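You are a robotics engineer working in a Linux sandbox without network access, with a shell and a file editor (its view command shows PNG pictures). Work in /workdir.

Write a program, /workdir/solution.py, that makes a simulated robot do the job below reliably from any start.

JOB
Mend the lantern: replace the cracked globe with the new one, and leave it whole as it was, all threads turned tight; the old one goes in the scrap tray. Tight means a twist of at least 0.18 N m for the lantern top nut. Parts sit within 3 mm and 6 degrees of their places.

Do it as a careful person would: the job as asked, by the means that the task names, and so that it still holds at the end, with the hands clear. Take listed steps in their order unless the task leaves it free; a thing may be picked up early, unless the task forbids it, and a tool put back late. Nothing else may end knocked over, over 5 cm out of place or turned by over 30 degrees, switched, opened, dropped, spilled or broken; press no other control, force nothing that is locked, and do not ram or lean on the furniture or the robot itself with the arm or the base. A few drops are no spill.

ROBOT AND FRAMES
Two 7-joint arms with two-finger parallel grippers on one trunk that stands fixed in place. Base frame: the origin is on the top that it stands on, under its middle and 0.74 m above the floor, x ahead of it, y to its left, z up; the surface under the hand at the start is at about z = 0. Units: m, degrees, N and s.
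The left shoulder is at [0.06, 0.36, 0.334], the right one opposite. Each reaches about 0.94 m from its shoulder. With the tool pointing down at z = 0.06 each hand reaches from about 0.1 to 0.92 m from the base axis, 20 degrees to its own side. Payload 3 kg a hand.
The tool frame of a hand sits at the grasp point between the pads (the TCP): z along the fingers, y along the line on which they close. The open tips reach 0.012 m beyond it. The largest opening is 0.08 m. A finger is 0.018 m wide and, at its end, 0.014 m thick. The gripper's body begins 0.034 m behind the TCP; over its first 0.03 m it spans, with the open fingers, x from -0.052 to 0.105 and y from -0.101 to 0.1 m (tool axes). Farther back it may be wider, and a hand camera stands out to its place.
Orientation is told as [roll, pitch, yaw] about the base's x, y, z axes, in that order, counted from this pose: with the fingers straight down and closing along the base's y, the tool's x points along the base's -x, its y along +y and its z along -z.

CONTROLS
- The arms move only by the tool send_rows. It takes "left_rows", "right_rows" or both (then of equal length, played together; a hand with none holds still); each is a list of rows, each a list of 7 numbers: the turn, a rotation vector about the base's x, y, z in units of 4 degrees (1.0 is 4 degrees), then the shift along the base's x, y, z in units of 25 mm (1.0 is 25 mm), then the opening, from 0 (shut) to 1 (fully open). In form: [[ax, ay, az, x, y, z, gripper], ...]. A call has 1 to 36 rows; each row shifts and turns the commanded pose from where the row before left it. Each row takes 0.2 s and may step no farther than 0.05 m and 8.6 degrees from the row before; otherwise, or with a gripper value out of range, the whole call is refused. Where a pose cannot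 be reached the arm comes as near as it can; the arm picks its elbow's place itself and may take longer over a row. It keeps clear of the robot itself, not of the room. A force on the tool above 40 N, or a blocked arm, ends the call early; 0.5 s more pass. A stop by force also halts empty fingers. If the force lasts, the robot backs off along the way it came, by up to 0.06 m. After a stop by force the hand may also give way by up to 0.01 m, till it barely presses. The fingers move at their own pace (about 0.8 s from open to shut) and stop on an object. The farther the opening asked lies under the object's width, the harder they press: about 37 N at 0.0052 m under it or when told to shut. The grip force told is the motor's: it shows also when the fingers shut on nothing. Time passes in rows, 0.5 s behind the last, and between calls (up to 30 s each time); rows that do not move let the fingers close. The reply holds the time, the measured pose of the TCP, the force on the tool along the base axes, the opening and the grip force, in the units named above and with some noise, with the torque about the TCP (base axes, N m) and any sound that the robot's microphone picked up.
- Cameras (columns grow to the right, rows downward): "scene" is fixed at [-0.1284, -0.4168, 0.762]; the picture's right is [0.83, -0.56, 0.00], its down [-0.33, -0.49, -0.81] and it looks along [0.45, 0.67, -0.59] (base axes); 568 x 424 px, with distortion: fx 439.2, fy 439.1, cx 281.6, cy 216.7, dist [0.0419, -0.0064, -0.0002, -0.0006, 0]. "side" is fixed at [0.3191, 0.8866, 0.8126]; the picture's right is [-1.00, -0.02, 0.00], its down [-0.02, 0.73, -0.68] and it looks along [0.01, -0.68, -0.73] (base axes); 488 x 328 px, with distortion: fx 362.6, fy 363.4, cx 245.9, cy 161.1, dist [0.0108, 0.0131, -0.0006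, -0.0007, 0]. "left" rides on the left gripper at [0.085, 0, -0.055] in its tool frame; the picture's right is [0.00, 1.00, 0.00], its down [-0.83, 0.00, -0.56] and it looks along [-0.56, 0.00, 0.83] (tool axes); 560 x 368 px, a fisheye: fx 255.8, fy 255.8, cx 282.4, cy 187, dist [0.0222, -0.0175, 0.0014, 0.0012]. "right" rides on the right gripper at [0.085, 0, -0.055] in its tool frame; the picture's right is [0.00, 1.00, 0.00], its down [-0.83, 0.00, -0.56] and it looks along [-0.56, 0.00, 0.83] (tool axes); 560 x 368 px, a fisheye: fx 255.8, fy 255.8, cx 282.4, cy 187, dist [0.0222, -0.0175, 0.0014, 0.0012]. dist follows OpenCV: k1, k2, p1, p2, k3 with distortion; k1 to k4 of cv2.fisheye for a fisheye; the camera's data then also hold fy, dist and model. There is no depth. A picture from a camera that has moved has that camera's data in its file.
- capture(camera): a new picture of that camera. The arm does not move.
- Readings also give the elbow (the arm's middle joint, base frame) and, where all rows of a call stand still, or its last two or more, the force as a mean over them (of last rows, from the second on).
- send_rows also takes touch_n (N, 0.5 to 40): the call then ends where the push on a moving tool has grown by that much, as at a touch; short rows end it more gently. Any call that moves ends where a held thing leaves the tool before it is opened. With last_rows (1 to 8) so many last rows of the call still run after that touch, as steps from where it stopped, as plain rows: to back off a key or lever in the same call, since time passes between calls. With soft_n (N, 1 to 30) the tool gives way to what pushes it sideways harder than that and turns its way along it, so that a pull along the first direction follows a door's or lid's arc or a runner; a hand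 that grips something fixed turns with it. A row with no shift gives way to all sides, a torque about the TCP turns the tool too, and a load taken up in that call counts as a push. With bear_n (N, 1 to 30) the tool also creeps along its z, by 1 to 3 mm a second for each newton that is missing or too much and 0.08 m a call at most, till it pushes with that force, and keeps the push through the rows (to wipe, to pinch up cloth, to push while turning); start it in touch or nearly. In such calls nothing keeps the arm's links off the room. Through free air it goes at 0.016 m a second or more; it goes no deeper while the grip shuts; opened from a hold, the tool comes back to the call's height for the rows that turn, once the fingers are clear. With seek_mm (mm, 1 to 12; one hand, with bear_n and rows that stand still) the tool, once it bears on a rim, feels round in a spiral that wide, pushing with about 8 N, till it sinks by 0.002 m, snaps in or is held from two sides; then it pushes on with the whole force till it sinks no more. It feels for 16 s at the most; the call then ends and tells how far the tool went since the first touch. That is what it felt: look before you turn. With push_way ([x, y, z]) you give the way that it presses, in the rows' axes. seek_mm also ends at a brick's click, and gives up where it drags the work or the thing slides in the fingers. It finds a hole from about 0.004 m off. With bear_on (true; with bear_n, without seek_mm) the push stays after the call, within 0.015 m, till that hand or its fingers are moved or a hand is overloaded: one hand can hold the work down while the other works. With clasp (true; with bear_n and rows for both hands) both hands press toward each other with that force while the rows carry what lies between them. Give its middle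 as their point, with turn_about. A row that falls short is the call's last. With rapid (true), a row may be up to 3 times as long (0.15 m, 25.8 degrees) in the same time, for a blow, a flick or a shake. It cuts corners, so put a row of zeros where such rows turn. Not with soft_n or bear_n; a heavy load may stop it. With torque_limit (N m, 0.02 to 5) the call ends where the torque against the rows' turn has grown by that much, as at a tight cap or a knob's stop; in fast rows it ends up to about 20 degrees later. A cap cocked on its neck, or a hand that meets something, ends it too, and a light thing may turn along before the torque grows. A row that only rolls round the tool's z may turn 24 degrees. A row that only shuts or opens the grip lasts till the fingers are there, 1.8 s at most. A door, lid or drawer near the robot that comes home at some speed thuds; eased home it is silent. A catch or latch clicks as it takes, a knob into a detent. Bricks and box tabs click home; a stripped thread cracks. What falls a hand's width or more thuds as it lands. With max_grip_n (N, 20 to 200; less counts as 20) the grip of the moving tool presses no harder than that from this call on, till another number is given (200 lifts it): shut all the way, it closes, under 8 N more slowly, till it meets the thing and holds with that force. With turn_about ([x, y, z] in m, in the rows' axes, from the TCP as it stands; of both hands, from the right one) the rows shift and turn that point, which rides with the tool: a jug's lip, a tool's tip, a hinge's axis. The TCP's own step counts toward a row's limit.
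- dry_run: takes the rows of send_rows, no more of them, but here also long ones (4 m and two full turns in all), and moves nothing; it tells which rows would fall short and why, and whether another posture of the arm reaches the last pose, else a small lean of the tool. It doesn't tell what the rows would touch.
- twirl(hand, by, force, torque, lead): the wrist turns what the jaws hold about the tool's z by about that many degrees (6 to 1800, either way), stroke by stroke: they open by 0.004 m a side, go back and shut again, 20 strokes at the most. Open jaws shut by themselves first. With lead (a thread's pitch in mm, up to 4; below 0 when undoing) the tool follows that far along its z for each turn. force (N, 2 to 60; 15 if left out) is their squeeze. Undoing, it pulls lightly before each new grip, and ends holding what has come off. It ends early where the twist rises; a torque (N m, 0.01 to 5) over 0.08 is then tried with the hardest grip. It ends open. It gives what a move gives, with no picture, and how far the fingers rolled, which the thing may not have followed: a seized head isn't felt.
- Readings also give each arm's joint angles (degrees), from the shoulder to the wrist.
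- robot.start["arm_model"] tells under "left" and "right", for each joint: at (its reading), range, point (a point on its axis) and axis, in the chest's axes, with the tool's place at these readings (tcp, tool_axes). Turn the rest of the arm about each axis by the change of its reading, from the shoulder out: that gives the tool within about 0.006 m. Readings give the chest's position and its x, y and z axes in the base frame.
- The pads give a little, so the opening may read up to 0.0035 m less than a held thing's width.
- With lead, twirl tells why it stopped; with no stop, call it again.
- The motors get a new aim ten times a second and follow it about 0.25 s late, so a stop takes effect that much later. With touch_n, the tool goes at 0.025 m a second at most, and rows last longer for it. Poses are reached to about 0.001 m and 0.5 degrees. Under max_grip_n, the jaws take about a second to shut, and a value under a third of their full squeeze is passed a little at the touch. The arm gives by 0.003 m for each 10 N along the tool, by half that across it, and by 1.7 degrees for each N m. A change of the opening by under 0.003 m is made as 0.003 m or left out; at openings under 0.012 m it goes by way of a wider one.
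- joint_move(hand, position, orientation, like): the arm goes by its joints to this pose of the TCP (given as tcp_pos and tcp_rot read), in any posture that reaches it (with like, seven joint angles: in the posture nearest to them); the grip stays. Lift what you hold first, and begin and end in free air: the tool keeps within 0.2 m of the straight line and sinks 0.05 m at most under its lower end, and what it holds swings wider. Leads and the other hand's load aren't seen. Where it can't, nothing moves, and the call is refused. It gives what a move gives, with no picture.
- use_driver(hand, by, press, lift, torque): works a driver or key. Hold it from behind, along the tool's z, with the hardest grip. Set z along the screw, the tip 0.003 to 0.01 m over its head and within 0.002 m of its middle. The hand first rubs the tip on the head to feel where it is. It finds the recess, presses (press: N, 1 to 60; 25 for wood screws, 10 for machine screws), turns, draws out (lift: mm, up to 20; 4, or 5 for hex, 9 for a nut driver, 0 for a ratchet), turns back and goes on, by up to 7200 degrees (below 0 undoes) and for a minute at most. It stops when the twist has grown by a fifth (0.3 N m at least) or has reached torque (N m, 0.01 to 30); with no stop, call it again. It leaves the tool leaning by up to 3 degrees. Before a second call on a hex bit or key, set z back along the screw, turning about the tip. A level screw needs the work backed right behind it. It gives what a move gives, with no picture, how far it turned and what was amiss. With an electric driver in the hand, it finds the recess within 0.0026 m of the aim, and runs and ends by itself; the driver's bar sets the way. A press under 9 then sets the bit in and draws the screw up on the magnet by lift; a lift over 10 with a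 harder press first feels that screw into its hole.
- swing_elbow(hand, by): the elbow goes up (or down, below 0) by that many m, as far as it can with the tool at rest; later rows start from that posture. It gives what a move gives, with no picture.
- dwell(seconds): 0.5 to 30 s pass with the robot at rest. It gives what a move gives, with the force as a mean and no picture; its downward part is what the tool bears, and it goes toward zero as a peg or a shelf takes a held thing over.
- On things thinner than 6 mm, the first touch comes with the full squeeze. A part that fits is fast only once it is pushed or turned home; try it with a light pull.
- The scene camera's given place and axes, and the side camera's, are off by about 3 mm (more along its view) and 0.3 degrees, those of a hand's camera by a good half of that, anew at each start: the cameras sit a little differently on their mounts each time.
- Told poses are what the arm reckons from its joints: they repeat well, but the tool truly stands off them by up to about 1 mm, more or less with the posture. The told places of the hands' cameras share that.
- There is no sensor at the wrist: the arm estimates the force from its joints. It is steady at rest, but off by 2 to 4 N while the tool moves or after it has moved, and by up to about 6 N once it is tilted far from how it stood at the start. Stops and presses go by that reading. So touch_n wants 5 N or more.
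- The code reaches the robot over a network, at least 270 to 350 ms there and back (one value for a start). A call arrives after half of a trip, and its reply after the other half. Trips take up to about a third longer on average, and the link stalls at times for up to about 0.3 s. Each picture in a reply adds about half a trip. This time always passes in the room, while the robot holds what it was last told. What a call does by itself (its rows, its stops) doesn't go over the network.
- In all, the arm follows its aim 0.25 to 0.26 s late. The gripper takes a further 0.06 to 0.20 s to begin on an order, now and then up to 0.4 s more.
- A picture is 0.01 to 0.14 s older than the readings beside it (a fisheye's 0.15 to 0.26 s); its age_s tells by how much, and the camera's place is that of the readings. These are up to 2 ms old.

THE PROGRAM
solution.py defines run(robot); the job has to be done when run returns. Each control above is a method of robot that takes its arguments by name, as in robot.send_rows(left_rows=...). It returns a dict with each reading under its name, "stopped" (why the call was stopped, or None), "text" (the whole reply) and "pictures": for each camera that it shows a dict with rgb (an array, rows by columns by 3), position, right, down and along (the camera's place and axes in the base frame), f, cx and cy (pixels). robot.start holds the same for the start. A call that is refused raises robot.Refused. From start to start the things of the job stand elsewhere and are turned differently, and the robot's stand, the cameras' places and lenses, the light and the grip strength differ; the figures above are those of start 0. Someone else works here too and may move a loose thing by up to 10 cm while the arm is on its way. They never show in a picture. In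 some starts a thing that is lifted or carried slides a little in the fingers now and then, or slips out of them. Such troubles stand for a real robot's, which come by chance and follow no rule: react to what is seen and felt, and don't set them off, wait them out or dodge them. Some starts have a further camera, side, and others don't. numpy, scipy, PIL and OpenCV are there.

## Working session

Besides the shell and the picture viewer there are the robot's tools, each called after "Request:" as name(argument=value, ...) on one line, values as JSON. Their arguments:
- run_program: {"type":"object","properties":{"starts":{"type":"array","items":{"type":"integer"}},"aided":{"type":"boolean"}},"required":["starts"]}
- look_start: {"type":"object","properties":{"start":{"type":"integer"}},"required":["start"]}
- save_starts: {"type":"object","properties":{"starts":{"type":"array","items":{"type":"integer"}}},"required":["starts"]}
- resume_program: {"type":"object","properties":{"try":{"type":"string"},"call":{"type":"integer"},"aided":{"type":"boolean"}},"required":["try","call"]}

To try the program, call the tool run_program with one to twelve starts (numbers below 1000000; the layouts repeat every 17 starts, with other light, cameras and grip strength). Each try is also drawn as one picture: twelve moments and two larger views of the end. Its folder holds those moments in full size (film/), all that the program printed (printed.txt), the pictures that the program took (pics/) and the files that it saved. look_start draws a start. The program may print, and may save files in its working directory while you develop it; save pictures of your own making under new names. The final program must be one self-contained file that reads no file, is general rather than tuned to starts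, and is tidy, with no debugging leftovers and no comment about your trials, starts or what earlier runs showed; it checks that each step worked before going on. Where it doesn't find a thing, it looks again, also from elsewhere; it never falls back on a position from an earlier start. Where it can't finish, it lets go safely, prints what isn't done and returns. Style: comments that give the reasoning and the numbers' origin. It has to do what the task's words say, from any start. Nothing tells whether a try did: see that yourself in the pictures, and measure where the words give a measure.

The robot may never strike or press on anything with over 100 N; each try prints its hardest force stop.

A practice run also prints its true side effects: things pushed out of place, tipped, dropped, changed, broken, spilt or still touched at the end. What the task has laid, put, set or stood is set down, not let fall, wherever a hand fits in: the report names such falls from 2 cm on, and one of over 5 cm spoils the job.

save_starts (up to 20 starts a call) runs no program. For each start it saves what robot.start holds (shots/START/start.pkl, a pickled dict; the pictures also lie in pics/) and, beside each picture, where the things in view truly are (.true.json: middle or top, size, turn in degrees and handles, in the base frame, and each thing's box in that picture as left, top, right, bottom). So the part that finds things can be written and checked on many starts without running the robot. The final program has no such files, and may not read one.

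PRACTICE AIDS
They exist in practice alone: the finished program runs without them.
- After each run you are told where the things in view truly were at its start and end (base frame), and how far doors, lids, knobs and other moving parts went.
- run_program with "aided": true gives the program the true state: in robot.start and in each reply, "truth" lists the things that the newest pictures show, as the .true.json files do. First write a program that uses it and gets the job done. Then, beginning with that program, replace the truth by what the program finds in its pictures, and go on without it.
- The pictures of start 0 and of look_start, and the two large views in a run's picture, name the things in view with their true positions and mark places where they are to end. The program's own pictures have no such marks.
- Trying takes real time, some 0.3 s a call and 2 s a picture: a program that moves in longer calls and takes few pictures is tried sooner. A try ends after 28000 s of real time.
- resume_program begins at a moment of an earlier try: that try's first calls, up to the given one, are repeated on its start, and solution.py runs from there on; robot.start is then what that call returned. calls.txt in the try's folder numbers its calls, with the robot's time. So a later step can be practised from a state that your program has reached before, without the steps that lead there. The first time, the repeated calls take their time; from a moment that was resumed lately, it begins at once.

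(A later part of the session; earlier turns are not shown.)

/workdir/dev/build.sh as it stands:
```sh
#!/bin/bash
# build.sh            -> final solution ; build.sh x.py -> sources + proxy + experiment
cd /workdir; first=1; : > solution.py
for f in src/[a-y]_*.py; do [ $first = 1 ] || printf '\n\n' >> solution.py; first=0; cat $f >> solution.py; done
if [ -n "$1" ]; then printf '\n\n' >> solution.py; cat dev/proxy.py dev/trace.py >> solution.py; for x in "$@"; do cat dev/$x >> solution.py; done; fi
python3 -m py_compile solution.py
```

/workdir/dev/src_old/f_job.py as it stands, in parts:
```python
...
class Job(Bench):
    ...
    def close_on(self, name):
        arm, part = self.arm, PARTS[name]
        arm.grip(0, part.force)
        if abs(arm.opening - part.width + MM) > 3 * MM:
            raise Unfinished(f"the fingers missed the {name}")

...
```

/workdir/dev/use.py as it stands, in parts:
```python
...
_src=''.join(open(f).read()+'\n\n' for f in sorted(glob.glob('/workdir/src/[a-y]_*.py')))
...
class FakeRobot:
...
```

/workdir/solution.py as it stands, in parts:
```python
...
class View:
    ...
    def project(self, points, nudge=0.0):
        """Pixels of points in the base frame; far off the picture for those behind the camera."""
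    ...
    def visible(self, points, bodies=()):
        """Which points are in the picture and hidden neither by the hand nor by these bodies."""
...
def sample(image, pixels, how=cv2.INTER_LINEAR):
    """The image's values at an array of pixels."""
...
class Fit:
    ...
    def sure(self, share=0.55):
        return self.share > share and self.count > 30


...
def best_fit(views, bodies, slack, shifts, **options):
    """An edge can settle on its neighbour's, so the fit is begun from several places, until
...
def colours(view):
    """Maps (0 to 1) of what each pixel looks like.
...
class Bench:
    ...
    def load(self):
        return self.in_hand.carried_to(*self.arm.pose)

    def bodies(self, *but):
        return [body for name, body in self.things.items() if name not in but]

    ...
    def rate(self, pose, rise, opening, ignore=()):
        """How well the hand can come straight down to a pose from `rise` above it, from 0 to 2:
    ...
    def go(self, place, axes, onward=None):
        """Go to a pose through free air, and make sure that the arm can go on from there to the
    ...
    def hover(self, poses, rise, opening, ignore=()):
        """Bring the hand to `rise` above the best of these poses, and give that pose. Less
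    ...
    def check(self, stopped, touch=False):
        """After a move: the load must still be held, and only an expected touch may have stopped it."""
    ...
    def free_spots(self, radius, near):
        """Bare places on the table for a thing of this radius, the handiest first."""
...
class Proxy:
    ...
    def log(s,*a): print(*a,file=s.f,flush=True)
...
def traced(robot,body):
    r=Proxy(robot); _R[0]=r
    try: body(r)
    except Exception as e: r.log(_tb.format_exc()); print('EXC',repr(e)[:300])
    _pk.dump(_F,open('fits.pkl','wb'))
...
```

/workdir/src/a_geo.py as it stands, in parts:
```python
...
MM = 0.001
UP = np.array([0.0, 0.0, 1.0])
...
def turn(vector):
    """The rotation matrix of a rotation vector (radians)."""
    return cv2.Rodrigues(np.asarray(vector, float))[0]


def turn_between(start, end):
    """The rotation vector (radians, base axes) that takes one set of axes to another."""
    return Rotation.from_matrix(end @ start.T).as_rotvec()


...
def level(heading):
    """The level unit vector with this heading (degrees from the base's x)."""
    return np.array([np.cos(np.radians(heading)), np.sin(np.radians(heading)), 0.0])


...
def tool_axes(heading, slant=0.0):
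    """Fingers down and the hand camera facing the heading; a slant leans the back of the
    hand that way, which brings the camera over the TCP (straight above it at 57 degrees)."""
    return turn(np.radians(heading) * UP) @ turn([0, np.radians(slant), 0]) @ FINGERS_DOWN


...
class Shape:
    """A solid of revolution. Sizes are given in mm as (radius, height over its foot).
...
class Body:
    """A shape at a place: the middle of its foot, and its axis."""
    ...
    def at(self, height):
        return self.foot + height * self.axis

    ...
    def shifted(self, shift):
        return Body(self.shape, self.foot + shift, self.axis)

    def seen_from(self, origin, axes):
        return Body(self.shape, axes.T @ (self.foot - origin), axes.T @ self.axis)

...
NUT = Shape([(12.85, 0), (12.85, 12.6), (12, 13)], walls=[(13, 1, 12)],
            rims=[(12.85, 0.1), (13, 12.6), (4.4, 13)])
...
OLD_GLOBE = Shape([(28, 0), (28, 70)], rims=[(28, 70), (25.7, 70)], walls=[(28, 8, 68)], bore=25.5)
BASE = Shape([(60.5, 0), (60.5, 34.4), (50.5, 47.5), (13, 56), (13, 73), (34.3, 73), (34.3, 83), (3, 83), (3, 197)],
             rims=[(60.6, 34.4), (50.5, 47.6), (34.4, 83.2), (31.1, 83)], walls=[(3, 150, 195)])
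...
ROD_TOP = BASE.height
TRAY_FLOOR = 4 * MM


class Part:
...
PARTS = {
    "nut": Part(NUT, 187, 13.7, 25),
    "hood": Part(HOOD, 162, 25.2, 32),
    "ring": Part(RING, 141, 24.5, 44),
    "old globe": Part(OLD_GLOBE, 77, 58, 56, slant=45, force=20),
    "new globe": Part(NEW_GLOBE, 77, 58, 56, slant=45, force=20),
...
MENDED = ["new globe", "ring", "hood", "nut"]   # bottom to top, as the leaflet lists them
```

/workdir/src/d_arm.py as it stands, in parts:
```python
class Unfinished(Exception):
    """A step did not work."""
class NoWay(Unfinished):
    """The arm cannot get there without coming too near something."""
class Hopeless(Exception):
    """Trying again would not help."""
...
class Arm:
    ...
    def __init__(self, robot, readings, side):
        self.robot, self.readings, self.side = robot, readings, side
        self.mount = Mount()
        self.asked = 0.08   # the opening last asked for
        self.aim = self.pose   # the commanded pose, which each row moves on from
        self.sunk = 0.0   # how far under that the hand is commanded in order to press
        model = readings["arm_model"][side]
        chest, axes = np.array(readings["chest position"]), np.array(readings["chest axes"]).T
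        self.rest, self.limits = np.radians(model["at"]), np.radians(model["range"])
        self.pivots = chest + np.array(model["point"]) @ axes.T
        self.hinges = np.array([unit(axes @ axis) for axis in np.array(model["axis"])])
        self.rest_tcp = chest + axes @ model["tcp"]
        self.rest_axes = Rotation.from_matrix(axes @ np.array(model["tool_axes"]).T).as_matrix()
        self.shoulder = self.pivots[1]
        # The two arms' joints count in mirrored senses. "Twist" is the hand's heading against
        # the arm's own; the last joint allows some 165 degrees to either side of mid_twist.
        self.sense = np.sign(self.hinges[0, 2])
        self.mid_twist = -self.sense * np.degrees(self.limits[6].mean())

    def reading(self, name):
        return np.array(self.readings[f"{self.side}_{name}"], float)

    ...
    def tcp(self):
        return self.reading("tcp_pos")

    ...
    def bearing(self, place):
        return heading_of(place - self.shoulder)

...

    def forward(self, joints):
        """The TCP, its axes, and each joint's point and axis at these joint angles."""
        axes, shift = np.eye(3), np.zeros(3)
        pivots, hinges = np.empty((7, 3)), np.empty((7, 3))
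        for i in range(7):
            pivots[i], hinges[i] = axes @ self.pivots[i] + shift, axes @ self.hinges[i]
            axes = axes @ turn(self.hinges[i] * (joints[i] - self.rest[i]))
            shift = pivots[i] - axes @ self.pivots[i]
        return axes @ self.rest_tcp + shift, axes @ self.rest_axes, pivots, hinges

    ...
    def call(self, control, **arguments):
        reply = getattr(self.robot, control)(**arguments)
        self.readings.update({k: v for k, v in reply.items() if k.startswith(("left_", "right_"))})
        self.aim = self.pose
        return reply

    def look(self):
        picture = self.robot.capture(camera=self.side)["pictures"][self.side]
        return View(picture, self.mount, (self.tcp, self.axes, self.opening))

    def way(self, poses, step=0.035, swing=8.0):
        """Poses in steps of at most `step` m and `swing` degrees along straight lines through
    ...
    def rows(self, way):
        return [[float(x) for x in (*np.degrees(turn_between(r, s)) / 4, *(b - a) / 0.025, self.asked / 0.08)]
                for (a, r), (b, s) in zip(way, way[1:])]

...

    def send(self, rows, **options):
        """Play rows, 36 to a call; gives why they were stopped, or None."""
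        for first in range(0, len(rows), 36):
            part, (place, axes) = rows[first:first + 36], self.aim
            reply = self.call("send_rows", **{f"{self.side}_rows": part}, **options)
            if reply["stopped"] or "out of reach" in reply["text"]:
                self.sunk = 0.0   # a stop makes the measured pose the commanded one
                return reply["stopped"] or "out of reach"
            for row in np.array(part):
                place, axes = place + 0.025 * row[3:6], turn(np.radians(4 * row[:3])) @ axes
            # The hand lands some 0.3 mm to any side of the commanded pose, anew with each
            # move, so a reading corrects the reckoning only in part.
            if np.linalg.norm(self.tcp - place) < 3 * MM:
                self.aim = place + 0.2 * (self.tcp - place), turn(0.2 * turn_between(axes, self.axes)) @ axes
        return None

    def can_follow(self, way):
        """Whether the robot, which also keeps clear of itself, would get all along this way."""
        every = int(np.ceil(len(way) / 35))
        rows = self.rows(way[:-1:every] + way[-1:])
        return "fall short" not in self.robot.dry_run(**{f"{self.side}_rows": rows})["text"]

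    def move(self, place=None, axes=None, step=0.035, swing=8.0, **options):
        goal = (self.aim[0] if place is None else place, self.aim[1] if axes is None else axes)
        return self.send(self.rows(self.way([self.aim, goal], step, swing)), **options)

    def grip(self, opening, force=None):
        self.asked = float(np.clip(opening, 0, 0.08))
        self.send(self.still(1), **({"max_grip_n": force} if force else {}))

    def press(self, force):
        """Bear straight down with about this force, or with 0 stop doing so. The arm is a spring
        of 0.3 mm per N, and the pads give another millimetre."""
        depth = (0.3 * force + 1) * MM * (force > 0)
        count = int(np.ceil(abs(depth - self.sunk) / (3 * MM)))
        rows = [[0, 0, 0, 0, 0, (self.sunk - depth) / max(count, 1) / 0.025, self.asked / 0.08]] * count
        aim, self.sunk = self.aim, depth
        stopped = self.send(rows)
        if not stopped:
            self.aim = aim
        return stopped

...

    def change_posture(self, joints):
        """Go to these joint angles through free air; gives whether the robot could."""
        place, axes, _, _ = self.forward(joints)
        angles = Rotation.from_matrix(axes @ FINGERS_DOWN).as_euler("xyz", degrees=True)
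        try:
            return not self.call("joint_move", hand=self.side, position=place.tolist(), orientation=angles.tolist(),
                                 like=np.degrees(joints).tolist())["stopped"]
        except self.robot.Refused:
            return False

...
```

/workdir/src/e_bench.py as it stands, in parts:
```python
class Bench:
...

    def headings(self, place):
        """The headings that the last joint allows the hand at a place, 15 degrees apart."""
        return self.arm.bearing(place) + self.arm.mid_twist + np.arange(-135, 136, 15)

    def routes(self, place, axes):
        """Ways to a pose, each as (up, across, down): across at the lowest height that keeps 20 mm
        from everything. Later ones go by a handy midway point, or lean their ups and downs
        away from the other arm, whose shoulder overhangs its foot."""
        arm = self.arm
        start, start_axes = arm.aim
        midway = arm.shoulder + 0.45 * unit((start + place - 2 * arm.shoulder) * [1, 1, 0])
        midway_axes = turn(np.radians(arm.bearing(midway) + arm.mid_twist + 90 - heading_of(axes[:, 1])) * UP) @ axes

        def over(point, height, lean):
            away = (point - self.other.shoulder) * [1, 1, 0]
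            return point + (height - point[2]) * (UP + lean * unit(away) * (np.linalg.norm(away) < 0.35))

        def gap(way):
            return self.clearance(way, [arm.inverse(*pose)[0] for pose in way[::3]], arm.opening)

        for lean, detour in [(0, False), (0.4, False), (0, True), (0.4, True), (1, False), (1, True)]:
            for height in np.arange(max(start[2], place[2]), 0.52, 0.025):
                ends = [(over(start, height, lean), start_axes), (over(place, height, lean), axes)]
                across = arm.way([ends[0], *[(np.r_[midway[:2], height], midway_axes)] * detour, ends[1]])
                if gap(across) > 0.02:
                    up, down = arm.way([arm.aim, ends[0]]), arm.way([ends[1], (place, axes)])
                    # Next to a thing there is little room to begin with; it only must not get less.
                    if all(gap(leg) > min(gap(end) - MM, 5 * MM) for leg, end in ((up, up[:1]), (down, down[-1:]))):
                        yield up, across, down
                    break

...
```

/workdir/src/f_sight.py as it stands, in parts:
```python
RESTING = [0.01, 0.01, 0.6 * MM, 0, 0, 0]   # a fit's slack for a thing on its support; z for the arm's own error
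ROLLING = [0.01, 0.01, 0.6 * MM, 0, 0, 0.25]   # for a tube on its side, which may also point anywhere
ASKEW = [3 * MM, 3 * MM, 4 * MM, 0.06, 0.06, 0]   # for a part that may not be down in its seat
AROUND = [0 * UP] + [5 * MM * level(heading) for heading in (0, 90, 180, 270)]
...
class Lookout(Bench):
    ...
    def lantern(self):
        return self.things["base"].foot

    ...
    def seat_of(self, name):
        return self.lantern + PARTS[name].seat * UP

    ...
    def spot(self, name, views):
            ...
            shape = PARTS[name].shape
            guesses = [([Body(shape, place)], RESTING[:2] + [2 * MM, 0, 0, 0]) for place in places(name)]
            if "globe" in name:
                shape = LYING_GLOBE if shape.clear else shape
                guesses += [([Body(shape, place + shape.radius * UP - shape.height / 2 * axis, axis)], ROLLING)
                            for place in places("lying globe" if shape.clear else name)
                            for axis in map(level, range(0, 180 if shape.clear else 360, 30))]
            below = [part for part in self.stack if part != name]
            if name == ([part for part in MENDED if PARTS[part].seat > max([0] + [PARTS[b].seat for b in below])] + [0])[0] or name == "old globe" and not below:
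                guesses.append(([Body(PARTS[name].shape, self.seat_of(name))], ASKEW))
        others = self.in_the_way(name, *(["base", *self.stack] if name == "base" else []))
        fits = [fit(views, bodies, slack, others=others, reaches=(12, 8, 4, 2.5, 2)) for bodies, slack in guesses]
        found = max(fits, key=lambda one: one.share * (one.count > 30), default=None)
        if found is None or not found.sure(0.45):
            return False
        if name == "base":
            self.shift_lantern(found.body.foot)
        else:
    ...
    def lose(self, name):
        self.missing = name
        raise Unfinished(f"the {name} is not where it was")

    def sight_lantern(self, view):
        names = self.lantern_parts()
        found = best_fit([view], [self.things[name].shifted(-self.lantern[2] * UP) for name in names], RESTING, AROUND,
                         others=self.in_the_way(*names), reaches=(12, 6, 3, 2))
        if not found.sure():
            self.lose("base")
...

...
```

```bash
cd /workdir && python3 - <<'EOF'
import re
p='src/d_arm.py'; s=open(p).read()
s=s.replace('''        self.sunk = 0.0   # how far under that the hand is commanded in order to press
''','')
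s=s.replace('''        reply = getattr(self.robot, control)(**arguments)
        self.readings''','''        try:
            reply = getattr(self.robot, control)(**arguments)
        except self.robot.Refused as refusal:
            raise Unfinished(f"the robot refused {control}: {refusal}") from refusal
        self.readings''')
a=s.index('    def send(self'); b=s.index('    def can_follow')
s=s[:a]+'''    def send(self, rows, pressing=False, **options):
        """Play rows, 36 to a call; gives why they were stopped, or None."""
        for first in range(0, len(rows), 36):
            part, (place, axes) = rows[first:first + 36], self.aim
            reply = self.call("send_rows", **{f"{self.side}_rows": part}, **options)
            if reply["stopped"] or "out of reach" in reply["text"]:
                return reply["stopped"] or "out of reach"   # the measured pose is now the commanded one
            for row in np.array(part):
                place, axes = place + 0.025 * row[3:6], turn(np.radians(4 * row[:3])) @ axes
            # The hand lands some 0.3 mm to any side of the commanded pose, anew with each move,
            # so a reading corrects the reckoning only in part; under a load, not at all.
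            share = 0.0 if pressing else 0.2 if np.linalg.norm(self.tcp - place) < 3 * MM else 1.0
            self.aim = place + share * (self.tcp - place), turn(share * turn_between(axes, self.axes)) @ axes
        return None

'''+s[b:]
a=s.index('    def press(self'); b=s.index('    def change_posture')
s=s[:a]+'''    def bear(self, force, degrees=0.0, rise=0.0):
        """Press straight down with about this force while the hand turns (anticlockwise from
        above) and rises with a thread. Arm and pads are a spring of some 0.4 mm per N."""
        shift = self.tcp[2] + rise - 0.4 * MM * force - self.aim[0][2]
        count = int(np.ceil(max(abs(degrees) / 8, abs(shift) / (3 * MM), 1)))
        return self.send([[0, 0, degrees / count / 4, 0, 0, shift / count / 0.025, self.asked / 0.08]] * count, True)

'''+s[b:]
s=s.replace('''        except self.robot.Refused:
            return False''','''        except Unfinished:
            return False''')
open(p,'w').write(s)
p='src/f_sight.py'; s=open(p).read()
a=s.index('            if name == ([part for part in MENDED'); b=s.index('                guesses.append(([Body(PARTS[name].shape, self.seat_of')
s=s[:a]+'''            if all(PARTS[part].seat < PARTS[name].seat for part in below):   # it may have dropped down the rod
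'''+s[b:]
s=s.replace('''ASKEW = [3 * MM''','''ON_ROD = [0.3 * MM, 0.3 * MM, 4 * MM, 0, 0, 0]   # for the nut, which runs up and down the rod
ASKEW = [3 * MM''')
open(p,'w').write(s)
EOF
cat > src/g_hands.py <<'EOF'
# Where to try next when a part comes down on an edge: once more as it is, then round about.
PECKS = [0 * UP] * 2 + [radius * MM * level(heading) for radius in (2, 3.5) for heading in range(0, 360, 60)]


class Handler(Lookout):
    """Taking parts up and setting them down."""

    @property
    def slant(self):
        """The hand's slant at which its load stands upright."""
        return np.degrees(np.arctan2(self.in_hand.axis[0], -self.in_hand.axis[2]))

    def clear_of_rod(self, height):
        """How far something at this height on the lantern must rise to be well over the rod."""
        return max(ROD_TOP + 0.022 - height, 0.03)

    def grips(self, name, slant):
        body = self.things[name]
        return [(body.at(PARTS[name].grip), tool_axes(heading, slant)) for heading in self.arm.headings(body.foot)]

    def reach_for(self, name, grips):
        """Open over a part, see where exactly it is, and come down round it."""
        arm, on_lantern = self.arm, name in self.stack
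        arm.asked = min(PARTS[name].width + 0.026, 0.08)
        rise = max(0.05, on_lantern * self.clear_of_rod(grips[0][0][2] - 0.012))
        place, _ = self.hover(grips, rise, arm.asked, ["base", *self.stack] if on_lantern else [name])
        expected, view = self.things[name], self.look()
        if on_lantern:
            self.sight_lantern(view)
        slack = RESTING if not on_lantern else ON_ROD if name == "nut" else ASKEW if self.askew else RESTING
        place = place + self.sight(name, view, slack).middle - expected.middle
        self.move(place + rise * UP)
        self.move(place, step=5 * MM, touch_n=8)

    def close_on(self, name, force=None):
        """The pads give, so a right grip reads up to 3.5 mm under the part's width."""
        self.arm.grip(0, force or PARTS[name].force)
        if abs(self.arm.opening - PARTS[name].width + MM) > 3 * MM:
            raise Unfinished(f"the fingers missed the {name}")

    def take_up(self, name):
        """Note how the gripped part sits in the hand, and lift it clear."""
        arm, on_lantern = self.arm, name in self.stack
        body = self.things.pop(name).seen_from(*arm.pose)
        self.stack = [part for part in self.stack if part != name]
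        self.askew = self.askew and not on_lantern
        # The jaws have centred and squared it across their line of closing.
        self.in_hand = Body(body.shape, body.foot * [1, 0, 1], body.axis * [1, 0, 1])
        self.held, self.held_width = name, arm.opening
        self.sight_load(self.look(), [2 * MM, 0.3 * MM, MM], [0 * UP])
        self.rise(self.clear_of_rod(self.load.foot[2]) if on_lantern else 0.03, step=6 * MM)

    def sight_load(self, view, slack=(0.3 * MM, 0.2 * MM, 5 * MM), shifts=(0 * UP, -3 * MM * UP, -6 * MM * UP)):
        """Fit the load anew. Once held, it can only slide with its weight, down between the pads."""
        across = self.arm.axes[:, 1]
        frame = np.column_stack([np.cross(across, UP), across, UP])
        found = best_fit([view], [self.load], [*slack, 0, 0, 0], shifts, frame=frame, others=self.bodies(),
                         reaches=(8, 4, 2.5, 2))
        if found.sure():
            self.in_hand = found.body.seen_from(*self.arm.pose)

    def bring(self, foot, rise, ignore=()):
        """Hold the load upright, `rise` over a place for its foot, and look at both."""
        landings = [tool_axes(heading, self.slant) for heading in self.arm.headings(foot)]
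        self.hover([(foot - axes @ self.in_hand.foot, axes) for axes in landings], rise, self.arm.opening, ignore)
        view = self.look()
        self.sight_load(view)
        return view

    def lower(self, foot):
        """Bring the load over a place and down until it touches; gives how high over the place that was."""
        arm = self.arm
        place = foot - arm.aim[1] @ self.in_hand.foot
        self.move(np.r_[place[:2], arm.aim[0][2]])
        self.check(arm.move(place - 5 * MM * UP, step=2 * MM, touch_n=6), touch=True)
        return self.load.foot[2] - foot[2]

    def let_go(self, height, rise=0.05):
        """Open, leaving the load on a support of this height, and rise from it."""
        name, body = self.held, self.load
        self.arm.grip(self.held_width + 0.025)
        self.held, self.things[name] = None, body.shifted((height - body.foot[2]) * UP)
        self.rise(rise)

    def set_down(self, foot):
        """Stand the load on the level place under it. A touch that comes too early is tried again,
        since the force's reading wavers; if it stays, something is in the way."""
        name = self.held
        if not any(self.lower(foot) < 8 * MM for _ in range(3)):
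            raise Unfinished(f"the {name} met something on its way down")
        self.let_go(foot[2])
        self.sight(name, self.look())

    def put_aside(self):
        for spot in self.free_spots(self.in_hand.shape.radius, self.lantern):
            try:
                self.bring(spot, 0.03)
            except NoWay:
                continue
            return self.set_down(spot)
        raise NoWay(f"there is no room for the {self.held}")

    def scrap(self):
        """Stand the old globe in the middle of the tray, if the tray's floor still shows all round it."""
        middle = self.things["tray"].foot + TRAY_FLOOR * UP
        view = self.bring(middle, 0.05, ["tray"])
        floor = middle + 0.04 * np.array([level(heading) for heading in range(0, 360, 10)])
        floor = floor[view.visible(floor, [Body(SOLID_GLOBE, self.load.foot, self.load.axis)])]
        if len(floor) and sample(colours(view)["yellow"], view.project(floor)).mean() < 0.7:
            self.lose("tray")
        self.set_down(middle)

    def seat(self):
        """Put the load on the lantern. It is let go only where it has sunk to its seat's height:
        on an edge it would stand at least 4 mm higher."""
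        name = self.held
        loose = THREAD_LENGTH * UP * (name == "nut")
        rise = self.clear_of_rod((self.seat_of(name) + loose)[2])
        self.sight_lantern(self.bring(self.seat_of(name) + loose, rise, ["base", *self.stack]))
        foot = self.seat_of(name) + loose
        for peck in PECKS:
            if abs(self.lower(foot + peck)) < 2.2 * MM:
                break
            self.rise(4 * MM)
        else:
            self.fumbled = True
            raise Unfinished(f"the {name} does not go into its seat")
        self.stack.append(name)
        self.let_go(foot[2], max(0.05, self.clear_of_rod(self.arm.tcp[2] - 0.012)))
        view = self.look()
        self.sight_lantern(view)
        body = self.sight(name, view, ON_ROD if name == "nut" else ASKEW)
        off = body.foot - self.seat_of(name) - loose
        self.askew = abs(off[2]) > 2.5 * MM or np.linalg.norm(off[:2]) > 2.5 * MM or body.lean > 4
        if self.askew:
            raise Unfinished(f"the {name} sits askew")
EOF
cat > src/h_nut.py <<'EOF'
PITCH = MM
TIGHT = 0.18          # N m, as the task asks
PRESS = 20            # N; the lantern is so light that without a press it would turn with the nut
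TURNING_GRIP = 18.5 * MM   # the TCP over the nut's foot: the pads may slide 5 mm before they meet the hood


class NutRunner(Handler):
    """Undoing and tightening the nut, in strokes of the wrist that press the lantern onto the table."""

    def sweep(self):
        """The ends of the widest range of headings in which the hand is free to turn the nut."""
        place, headings = self.seat_of("nut") + PARTS["nut"].grip * UP, self.arm.headings(self.lantern)
        free = [self.rate((place, tool_axes(heading)), 0.04, 0.04, ["base", *self.stack]) > 0 for heading in headings]
        labels, count = ndimage.label(free)
        widest = max((headings[labels == label] for label in range(1, count + 1)), key=len, default=[])
        if len(widest) < 7:
            raise NoWay("the hand has no room to turn the nut")
        return widest[0], widest[-1]

    def sight_nut(self, heading):
        """Look at the nut from just over it; gives how far it stands over its seat."""
        self.arm.asked = 0.042
        if not self.go(self.seat_of("nut") + 0.06 * UP, tool_axes(heading)):
            raise NoWay("the hand cannot get over the nut")
        view = self.look()
        self.sight_lantern(view)
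        return self.sight("nut", view, ON_ROD).foot[2] - self.seat_of("nut")[2]

    def grip_nut(self, height, force):
        """Come down on the rod's axis, till the TCP is so high over the nut's foot, and close."""
        place = np.r_[self.lantern[:2], self.things["nut"].foot[2] + height]
        self.move(np.r_[place[:2], self.arm.aim[0][2]])
        self.move(place, step=5 * MM, touch_n=8)
        self.close_on("nut", force)

    def release_nut(self):
        self.check(self.arm.bear(0))
        self.arm.grip(0.042)
        self.rise(0.04)

    def stroke(self, degrees):
        self.check(self.arm.bear(PRESS) or self.arm.bear(PRESS, degrees, PITCH * degrees / 360))

    def take_nut_off(self):
        """Strokes until the nut has risen to the thread's end and half a turn more. Then the robot's
        own twirl, which tries it with a light pull, tells whether it is free."""
        arm, (first, last) = self.arm, self.sweep()
        spare = 360
        for _ in range(int(10 * 360 / (last - first))):
            if self.sight_nut(first) > THREAD_LENGTH - 0.8 * MM:
                if spare <= 0:
                    break
                spare -= last - first
            self.grip_nut(TURNING_GRIP, 200)
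            self.stroke(last - first)
            self.release_nut()
        self.sight_nut((first + last) / 2)
        self.grip_nut(PARTS["nut"].grip, 200)
        reply = arm.call("twirl", hand=arm.side, by=-360, force=20, lead=-PITCH / MM)
        if "come off" not in (reply["stopped"] or ""):
            raise Unfinished("the nut does not come off")
        self.close_on("nut")
        self.things["nut"] = Body(NUT, arm.tcp - PARTS["nut"].grip * UP)
        self.take_up("nut")

    def turn_home(self, degrees, twists):
        """Turn the nut on in small steps; gives whether it came to its stop.

        The twist's reading wavers by 0.1 N m, too much to go by alone. But when the nut stops, the
        pads ride up on its corners, which opens the jaws by about 1 mm and takes some 0.4 N m."""
        arm, widths = self.arm, []
        self.check(arm.bear(PRESS))
        for _ in range(int(degrees / 7)):
            self.check(arm.bear(PRESS, -7))
            widths.append(arm.opening)
            twists.append(arm.reading("moment")[2])
            twist = max(twists[-6:]) - np.median(twists)
            if widths[-1] > min(widths) + 0.7 * MM and twist > TIGHT:
                print(f"The nut is tight; its twist read {twist:.2f} N m.")
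                return True
        return False

    def tighten(self):
        """Run the nut down, in long strokes while it is over 2 mm from its seat. The squeeze is
        kept to 32 N, so that at the stop the pads slip before the lantern does."""
        (first, last), twists = self.sweep(), []
        for _ in range(int(10 * 360 / (last - first))):
            far = self.sight_nut(last) > 2 * MM
            self.grip_nut(TURNING_GRIP, 32)
            home = self.stroke(first - last) if far else self.turn_home(last - first, twists)
            self.release_nut()
            if home:
                self.tight = self.sight_nut((first + last) / 2) < 1.2 * MM
                break
        if not self.tight:
            self.askew = True
            raise Unfinished("the nut does not run down to its seat")
EOF
cat > src/i_job.py <<'EOF'
class Job(NutRunner):
    """The job as a list of what must be true, of which the first that is not gets seen to.
    So after a slip, or when a thing was moved, the work goes on from how things then stand."""

    def __init__(self, robot):
        super().__init__(robot)
        self.surveyed = self.tight = self.inspected = False
        self.askew = False     # the top part on the lantern must come off again
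        self.fumbled = False   # the load must be set down and taken anew
        self.trouble = None    # what went wrong in the last step
        self.wrong_arm = False

    @property
    def scrapped(self):
        globe, tray = self.things.get("old globe"), self.things.get("tray")
        return bool(globe and tray) and np.linalg.norm((globe.middle - tray.foot)[:2]) < 0.04

    @property
    def sound(self):
        """Whether all that is on the lantern may stay there."""
        return self.stack == MENDED[:len(self.stack)] and not self.askew

    def next_step(self):
        if self.trouble:
            return self.back_off
        if not self.surveyed:
            return self.survey
        if self.missing:
            return self.search
        if self.wrong_arm:
            return self.put_aside if self.held else self.change_arms
        if not self.arm.mount.known:
            return self.calibrate
        if self.held == "old globe":
            return self.scrap
        if self.held:
            due = self.sound and self.scrapped and self.held == MENDED[len(self.stack)]
            well_held = abs(self.slant - PARTS[self.held].slant) < 8 and not self.fumbled
            return self.seat if due and well_held else self.put_aside
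        if self.stack[-1:] == ["nut"] and not self.sound:
            return self.take_nut_off
        if not (self.sound and self.scrapped and self.stack == MENDED):
            return self.pick
        if not self.tight:
            return self.tighten
        return None if self.inspected else self.inspect

    def survey(self):
        super().survey()
        self.surveyed = True

    def change_arms(self):
        super().change_arms()
        self.wrong_arm = False

    def pick(self):
        """Take the next part: off the lantern, for the tray, or for the lantern. Where there is no
        room for its proper grip, any other will do to bring it into the open."""
        name = self.stack[-1] if not self.sound else MENDED[len(self.stack)] if self.scrapped else "old globe"
        proper = PARTS[name].slant
        try:
            self.reach_for(name, self.grips(name, proper))
        except NoWay:
            if name in self.stack:
                raise
            self.reach_for(name, [grip for slant in (-15, 0, 15, 30) if slant != proper for grip in self.grips(name, slant)])
        self.close_on(name)
        self.fumbled = False
        self.take_up(name)

    def back_off(self):
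        """After a mishap: let go of anything that is not the load, and get clear of the rod."""
        arm, trouble, self.trouble = self.arm, self.trouble, None
        self.wrong_arm = self.wrong_arm or isinstance(trouble, NoWay)
        if arm.tcp[2] < 0.3:
            if not self.held:
                arm.bear(0)
                arm.grip(arm.opening + 0.016)
            lowest = min(arm.tcp[2] - 0.012, self.load.foot[2] if self.held else 1.0)
            self.rise(self.clear_of_rod(lowest) if np.linalg.norm((arm.tcp - self.lantern)[:2]) < 0.06 else 0.03)

    def inspect(self):
        """A last look from clear above: the lantern whole, and the old globe in the tray."""
        for name, sight in (("old globe", lambda view: self.sight("old globe", view)), ("base", self.sight_lantern)):
            over = self.things[name].foot + (self.things[name].shape.height + 0.1) * UP
            self.hover([(over, tool_axes(heading)) for heading in self.arm.headings(over)], 0, self.arm.opening)
            sight(self.look())
        self.inspected = True

    def work(self):
        """A run without a mishap takes 20 steps; a mishap adds up to 6."""
        for _ in range(70):
            step = self.next_step()
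            if step is None:
                return
            try:
                step()
            except Unfinished as trouble:
                print(f"Trying again: {trouble}.")
                self.trouble = trouble
        raise Hopeless("too much went wrong")

    def give_up(self, reason):
        """Set any load down, on a free place or else straight below, and say what is left to do."""
        for step in (self.back_off, self.put_aside, self.set_down_here):
            try:
                if self.held or step == self.back_off:
                    step()
            except Unfinished as trouble:
                print(f"While stopping: {trouble}.")
        left = [f"the {name} is not on the lantern" for name in MENDED if name not in self.stack]
        left += ["the old globe is not in the tray"] * (not self.scrapped) + ["the nut is not tight"] * (not self.tight)
        print(f"Not done, as {reason}: {'; '.join(left) or 'the last check is missing'}.")

    def set_down_here(self):
        self.lower(self.load.foot * [1, 1, 0])
        self.let_go(self.load.foot[2], 0.1)


def run(robot):
    job = Job(robot)
    try:
        job.work()
        print("Done: the lantern is whole with the new globe, and the old globe is in the tray.")
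    except Hopeless as reason:
        job.give_up(reason)
EOF
python3 - <<'EOF'
p='/workdir/src/a_geo.py'; s=open(p).read()
s=s.replace('''BASE = Shape(''','''SOLID_GLOBE = Shape([(30, 0), (30, 70)])   # for what a globe hides, with a margin
BASE = Shape(''')
s=s.replace('''TRAY_FLOOR = 4 * MM
''','''TRAY_FLOOR = 4 * MM
THREAD_LENGTH = 6 * MM   # how far over its seat the nut rests before its thread has taken
''')
open(p,'w').write(s)
EOF
cat > dev/full.py <<'EOF'
_run=run
_next=Job.next_step
def _ns(s):
    st=_next(s); r=_R[0]
    r.log('STEP',getattr(st,'__name__',None),s.arm.side,'held',s.held,'stack',s.stack,'trouble',repr(s.trouble),{n:np.round(b.foot*1e3,1).tolist() for n,b in s.things.items()})
    return st
Job.next_step=_ns
_lower=Job.lower
def _lw(s,foot):
    h=_lower(s,foot); _R[0].log('LOWER',s.held,'%.1f'%(h*1e3),'in_hand',s.in_hand.foot*1e3); return h
Job.lower=_lw
_sn=Job.sight_nut
def _snn(s,h):
    x=_sn(s,h); T=_R[0].truth
    _R[0].log('NUT %.2f'%(x*1e3),*(['true %.1f'%(T['lantern top nut']['centre'][2]*1e3-193.5),'yaw nut %d hood %d base %d'%(T['lantern top nut']['yaw'],T['lantern hood']['yaw'],T['gas lantern base']['yaw']),T['gas lantern base']['centre'][:2]] if 'lantern top nut' in T and 'gas lantern base' in T else [])); return x
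Job.sight_nut=_snn
def run(robot):
    traced(robot,_run)
EOF
dev/build.sh full.py && wc -l solution.py
```

```text
1515 solution.py
```

```bash
cd /workdir && ls -la src && wc -l solution.py && tail -30 solution.py && python3 -m py_compile solution.py && echo compiled
```

```text
total 96
drwxr-xr-x 2 agent agent  4096 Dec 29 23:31 .
drwxr-xr-x 9 agent agent  4096 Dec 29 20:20 ..
-rw-r--r-- 1 agent agent  6659 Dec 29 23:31 a_geo.py
-rw-r--r-- 1 agent agent 12031 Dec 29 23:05 b_vision.py
-rw-r--r-- 1 agent agent  8055 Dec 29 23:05 c_search.py
-rw-r--r-- 1 agent agent 10445 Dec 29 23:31 d_arm.py
-rw-r--r-- 1 agent agent  9658 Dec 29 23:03 e_bench.py
-rw-r--r-- 1 agent agent  8405 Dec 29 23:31 f_sight.py
-rw-r--r-- 1 agent agent  6904 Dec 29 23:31 g_hands.py
-rw-r--r-- 1 agent agent  4678 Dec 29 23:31 h_nut.py
-rw-r--r-- 1 agent agent  5436 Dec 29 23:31 i_job.py
1515 solution.py
    return f
_F=[]
_look=Arm.look
def _lk(s):
    v=_look(s); v.n=_R[0].n; return v
Arm.look=_lk
import traceback as _tb
def traced(robot,body):
    r=Proxy(robot); _R[0]=r
    try: body(r)
    except Exception as e: r.log(_tb.format_exc()); print('EXC',repr(e)[:300])
    _pk.dump(_F,open('fits.pkl','wb'))
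_run=run
_next=Job.next_step
def _ns(s):
    st=_next(s); r=_R[0]
    r.log('STEP',getattr(st,'__name__',None),s.arm.side,'held',s.held,'stack',s.stack,'trouble',repr(s.trouble),{n:np.round(b.foot*1e3,1).tolist() for n,b in s.things.items()})
    return st
Job.next_step=_ns
_lower=Job.lower
def _lw(s,foot):
    h=_lower(s,foot); _R[0].log('LOWER',s.held,'%.1f'%(h*1e3),'in_hand',s.in_hand.foot*1e3); return h
Job.lower=_lw
_sn=Job.sight_nut
def _snn(s,h):
    x=_sn(s,h); T=_R[0].truth
    _R[0].log('NUT %.2f'%(x*1e3),*(['true %.1f'%(T['lantern top nut']['centre'][2]*1e3-193.5),'yaw nut %d hood %d base %d'%(T['lantern top nut']['yaw'],T['lantern hood']['yaw'],T['gas lantern base']['yaw']),T['gas lantern base']['centre'][:2]] if 'lantern top nut' in T and 'gas lantern base' in T else [])); return x
Job.sight_nut=_snn
def run(robot):
    traced(robot,_run)
compiled
```

Request:
run_program(starts=[0,3,5,14], aided=true)

```text
start 0: the program ran to its end; ended at 71 s after 65 calls; force stops 0; side effects: none; picture: runs/019_start0/film.png
truly, at the start (base frame, m): gas lantern base middle [0.329, 0.187, 0.099], turned -11.0 degrees; new globe middle [0.209, 0.178, 0.035], turned -62.0 degrees; lantern hood middle [0.329, 0.187, 0.174], turned -11.0 degrees; lantern top nut middle [0.329, 0.187, 0.193], turned -11.0 degrees; cracked globe middle [0.329, 0.187, 0.112], turned -11.0 degrees; scrap tray top [0.27, -0.06, 0.004], turned -90.0 degrees; leaflet middle [0.567, 0.426, 0.133], turned -78.0 degrees
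truly, at the end (base frame, m): gas lantern base middle [0.329, 0.187, 0.099], turned -11.0 degrees; new globe middle [0.209, 0.178, 0.035], turned -62.0 degrees; lantern hood middle [0.329, 0.187, 0.174], turned -11.0 degrees; lantern top nut middle [0.329, 0.187, 0.193], turned -11.0 degrees; cracked globe middle [0.329, 0.187, 0.112], turned -11.0 degrees; scrap tray top [0.27, -0.06, 0.004], turned -90.0 degrees; scrap tray middle [0.27, -0.06, 0.015], turned -90.0 degrees; leaflet middle [0.567, 0.426, 0.133], turned -78.0 degrees
EXC AttributeError("'Arm' object has no attribute 'headings'")

start 3: the program ran to its end; ended at 67 s after 63 calls; force stops 0; side effects: none; picture: runs/019_start3/film.png
truly, at the start (base frame, m): gas lantern base middle [0.378, 0.156, 0.099], turned -60.0 degrees; new globe middle [0.213, 0.275, 0.035], turned -71.0 degrees; lantern hood middle [0.378, 0.156, 0.174], turned -60.0 degrees; lantern top nut middle [0.378, 0.156, 0.193], turned -60.0 degrees; cracked globe middle [0.378, 0.156, 0.112], turned -60.0 degrees; scrap tray top [0.27, -0.06, 0.004], turned -90.0 degrees; leaflet middle [0.595, 0.45, 0.133], turned -95.0 degrees
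truly, at the end (base frame, m): gas lantern base middle [0.378, 0.156, 0.099], turned -60.0 degrees; new globe middle [0.213, 0.275, 0.035], turned -71.0 degrees; lantern hood middle [0.378, 0.156, 0.174], turned -60.0 degrees; lantern top nut middle [0.378, 0.156, 0.193], turned -60.0 degrees; cracked globe middle [0.378, 0.156, 0.112], turned -60.0 degrees; scrap tray top [0.27, -0.06, 0.004], turned -90.0 degrees; scrap tray middle [0.27, -0.06, 0.015], turned -90.0 degrees; leaflet middle [0.595, 0.45, 0.133], turned -95.0 degrees
EXC AttributeError("'Arm' object has no attribute 'headings'")

start 5: the program ran to its end; ended at 67 s after 59 calls; force stops 0; side effects: none; picture: runs/019_start5/film.png
truly, at the start (base frame, m): gas lantern base middle [0.548, 0.17, 0.099], turned 25.0 degrees; new globe middle [0.406, 0.009, 0.035], turned 64.0 degrees; lantern hood middle [0.548, 0.17, 0.174], turned 25.0 degrees; lantern top nut middle [0.548, 0.17, 0.193], turned 25.0 degrees; cracked globe middle [0.548, 0.17, 0.112], turned 25.0 degrees; scrap tray top [0.38, 0.31, 0.004], turned 90.0 degrees; scrap tray middle [0.38, 0.31, 0.015], turned 90.0 degrees
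truly, at the end (base frame, m): gas lantern base middle [0.548, 0.17, 0.099], turned 25.0 degrees; new globe middle [0.406, 0.009, 0.035], turned 64.0 degrees; lantern hood middle [0.548, 0.17, 0.174], turned 25.0 degrees; lantern top nut middle [0.548, 0.17, 0.193], turned 25.0 degrees; cracked globe middle [0.548, 0.17, 0.112], turned 25.0 degrees; scrap tray top [0.38, 0.31, 0.004], turned 90.0 degrees; scrap tray middle [0.38, 0.31, 0.015], turned 90.0 degrees; leaflet middle [0.179, -0.02, 0.133], turned 87.0 degrees
EXC AttributeError("'Arm' object has no attribute 'headings'")

start 14: the program ran to its end; ended at 70 s after 62 calls; force stops 0; side effects: none; picture: runs/019_start14/film.png
truly, at the start (base frame, m): gas lantern base middle [0.236, 0.13, 0.099], turned -114.0 degrees; new globe middle [0.267, 0.216, 0.035], turned -122.0 degrees; vent ring middle [0.236, 0.13, 0.152], turned -114.0 degrees; lantern hood middle [0.236, 0.13, 0.174], turned -114.0 degrees; lantern top nut middle [0.236, 0.13, 0.193], turned -114.0 degrees; cracked globe middle [0.236, 0.13, 0.112], turned -114.0 degrees; scrap tray top [0.22, -0.21, 0.004], turned -90.0 degrees; leaflet middle [0.516, 0.277, 0.133], turned -98.0 degrees
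truly, at the end (base frame, m): gas lantern base middle [0.236, 0.13, 0.099], turned -114.0 degrees; new globe middle [0.267, 0.216, 0.035], turned -122.0 degrees; lantern hood middle [0.236, 0.13, 0.174], turned -114.0 degrees; lantern top nut middle [0.236, 0.13, 0.193], turned -114.0 degrees; cracked globe middle [0.236, 0.13, 0.112], turned -114.0 degrees; scrap tray top [0.22, -0.21, 0.004], turned -90.0 degrees; leaflet middle [0.516, 0.277, 0.133], turned -98.0 degrees; scrap tray middle [0.22, -0.21, 0.015], turned -90.0 degrees
EXC AttributeError("'Arm' object has no attribute 'headings'")
```

```bash
cd /workdir && python3 - <<'EOF'
p='src/e_bench.py'; s=open(p).read()
a=s.index('    def headings'); b=s.index('    def routes'); s=s[:a]+s[b:]; open(p,'w').write(s)
p='src/d_arm.py'; s=open(p).read()
s=s.replace('''    def forward(self''','''    def headings(self, place):
        """The headings that the last joint allows the hand at a place, 15 degrees apart."""
        return self.bearing(place) + self.mid_twist + np.arange(-135, 136, 15)

    def forward(self''',1); open(p,'w').write(s)
EOF
cat > dev/lint.py <<'EOF'
# attribute and name check of the sources
exec(open('/workdir/dev/use.py').read())
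import ast,builtins,re
j=Job(FakeRobot(pickle.load(open('/workdir/shots/0/start.pkl','rb'))))
tree=ast.parse(_src); used=set()
for c in tree.body:
    for n in ast.walk(c):
        if isinstance(n,ast.Attribute):
            used.add(n.attr); base=ast.unparse(n.value)
            if base in('arm','self.arm','self.other') and n.attr not in dir(j.arm): print('arm lacks',n.attr,n.lineno)
            if base=='self' and isinstance(c,ast.ClassDef) and issubclass(globals()[c.name],Bench) and n.attr not in dir(j): print('job lacks',n.attr,n.lineno)
        if isinstance(n,ast.Name) and isinstance(n.ctx,ast.Load): used.add(n.id)
stored={n.id for n in ast.walk(tree) if isinstance(n,ast.Name) and isinstance(n.ctx,ast.Store)}|{a.arg for a in ast.walk(tree) if isinstance(a,ast.arg)}|{n.name for n in ast.walk(tree) if isinstance(n,(ast.FunctionDef,ast.ClassDef,ast.ExceptHandler))}
for n in ast.walk(tree):
    if isinstance(n,ast.Name) and n.id not in stored and n.id not in dir(builtins) and n.id not in('cv2','np','ndimage','Rotation'): print('undefined',n.id,n.lineno)
    if isinstance(n,ast.FunctionDef) and n.name not in used and not n.name.startswith('__') and n.name!='run': print('unused',n.name)
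for n in tree.body:
    if isinstance(n,ast.Assign) and isinstance(n.targets[0],ast.Name) and n.targets[0].id not in used: print('unused',n.targets[0].id)
for i,l in enumerate(_src.split('\n')):
    if len(l)>120: print('long',len(l),l.strip()[:60])
EOF
python3 dev/lint.py; dev/build.sh full.py
```

```text
long 129 views = list(self.tour([(self.lantern + height * UP, tool_ax
long 125 for height, twist, slant in [(0.29, 0, 0), (0.245, -115, 0),
long 125 self.reach_for(name, [grip for slant in (-15, 0, 15, 30) if 
```

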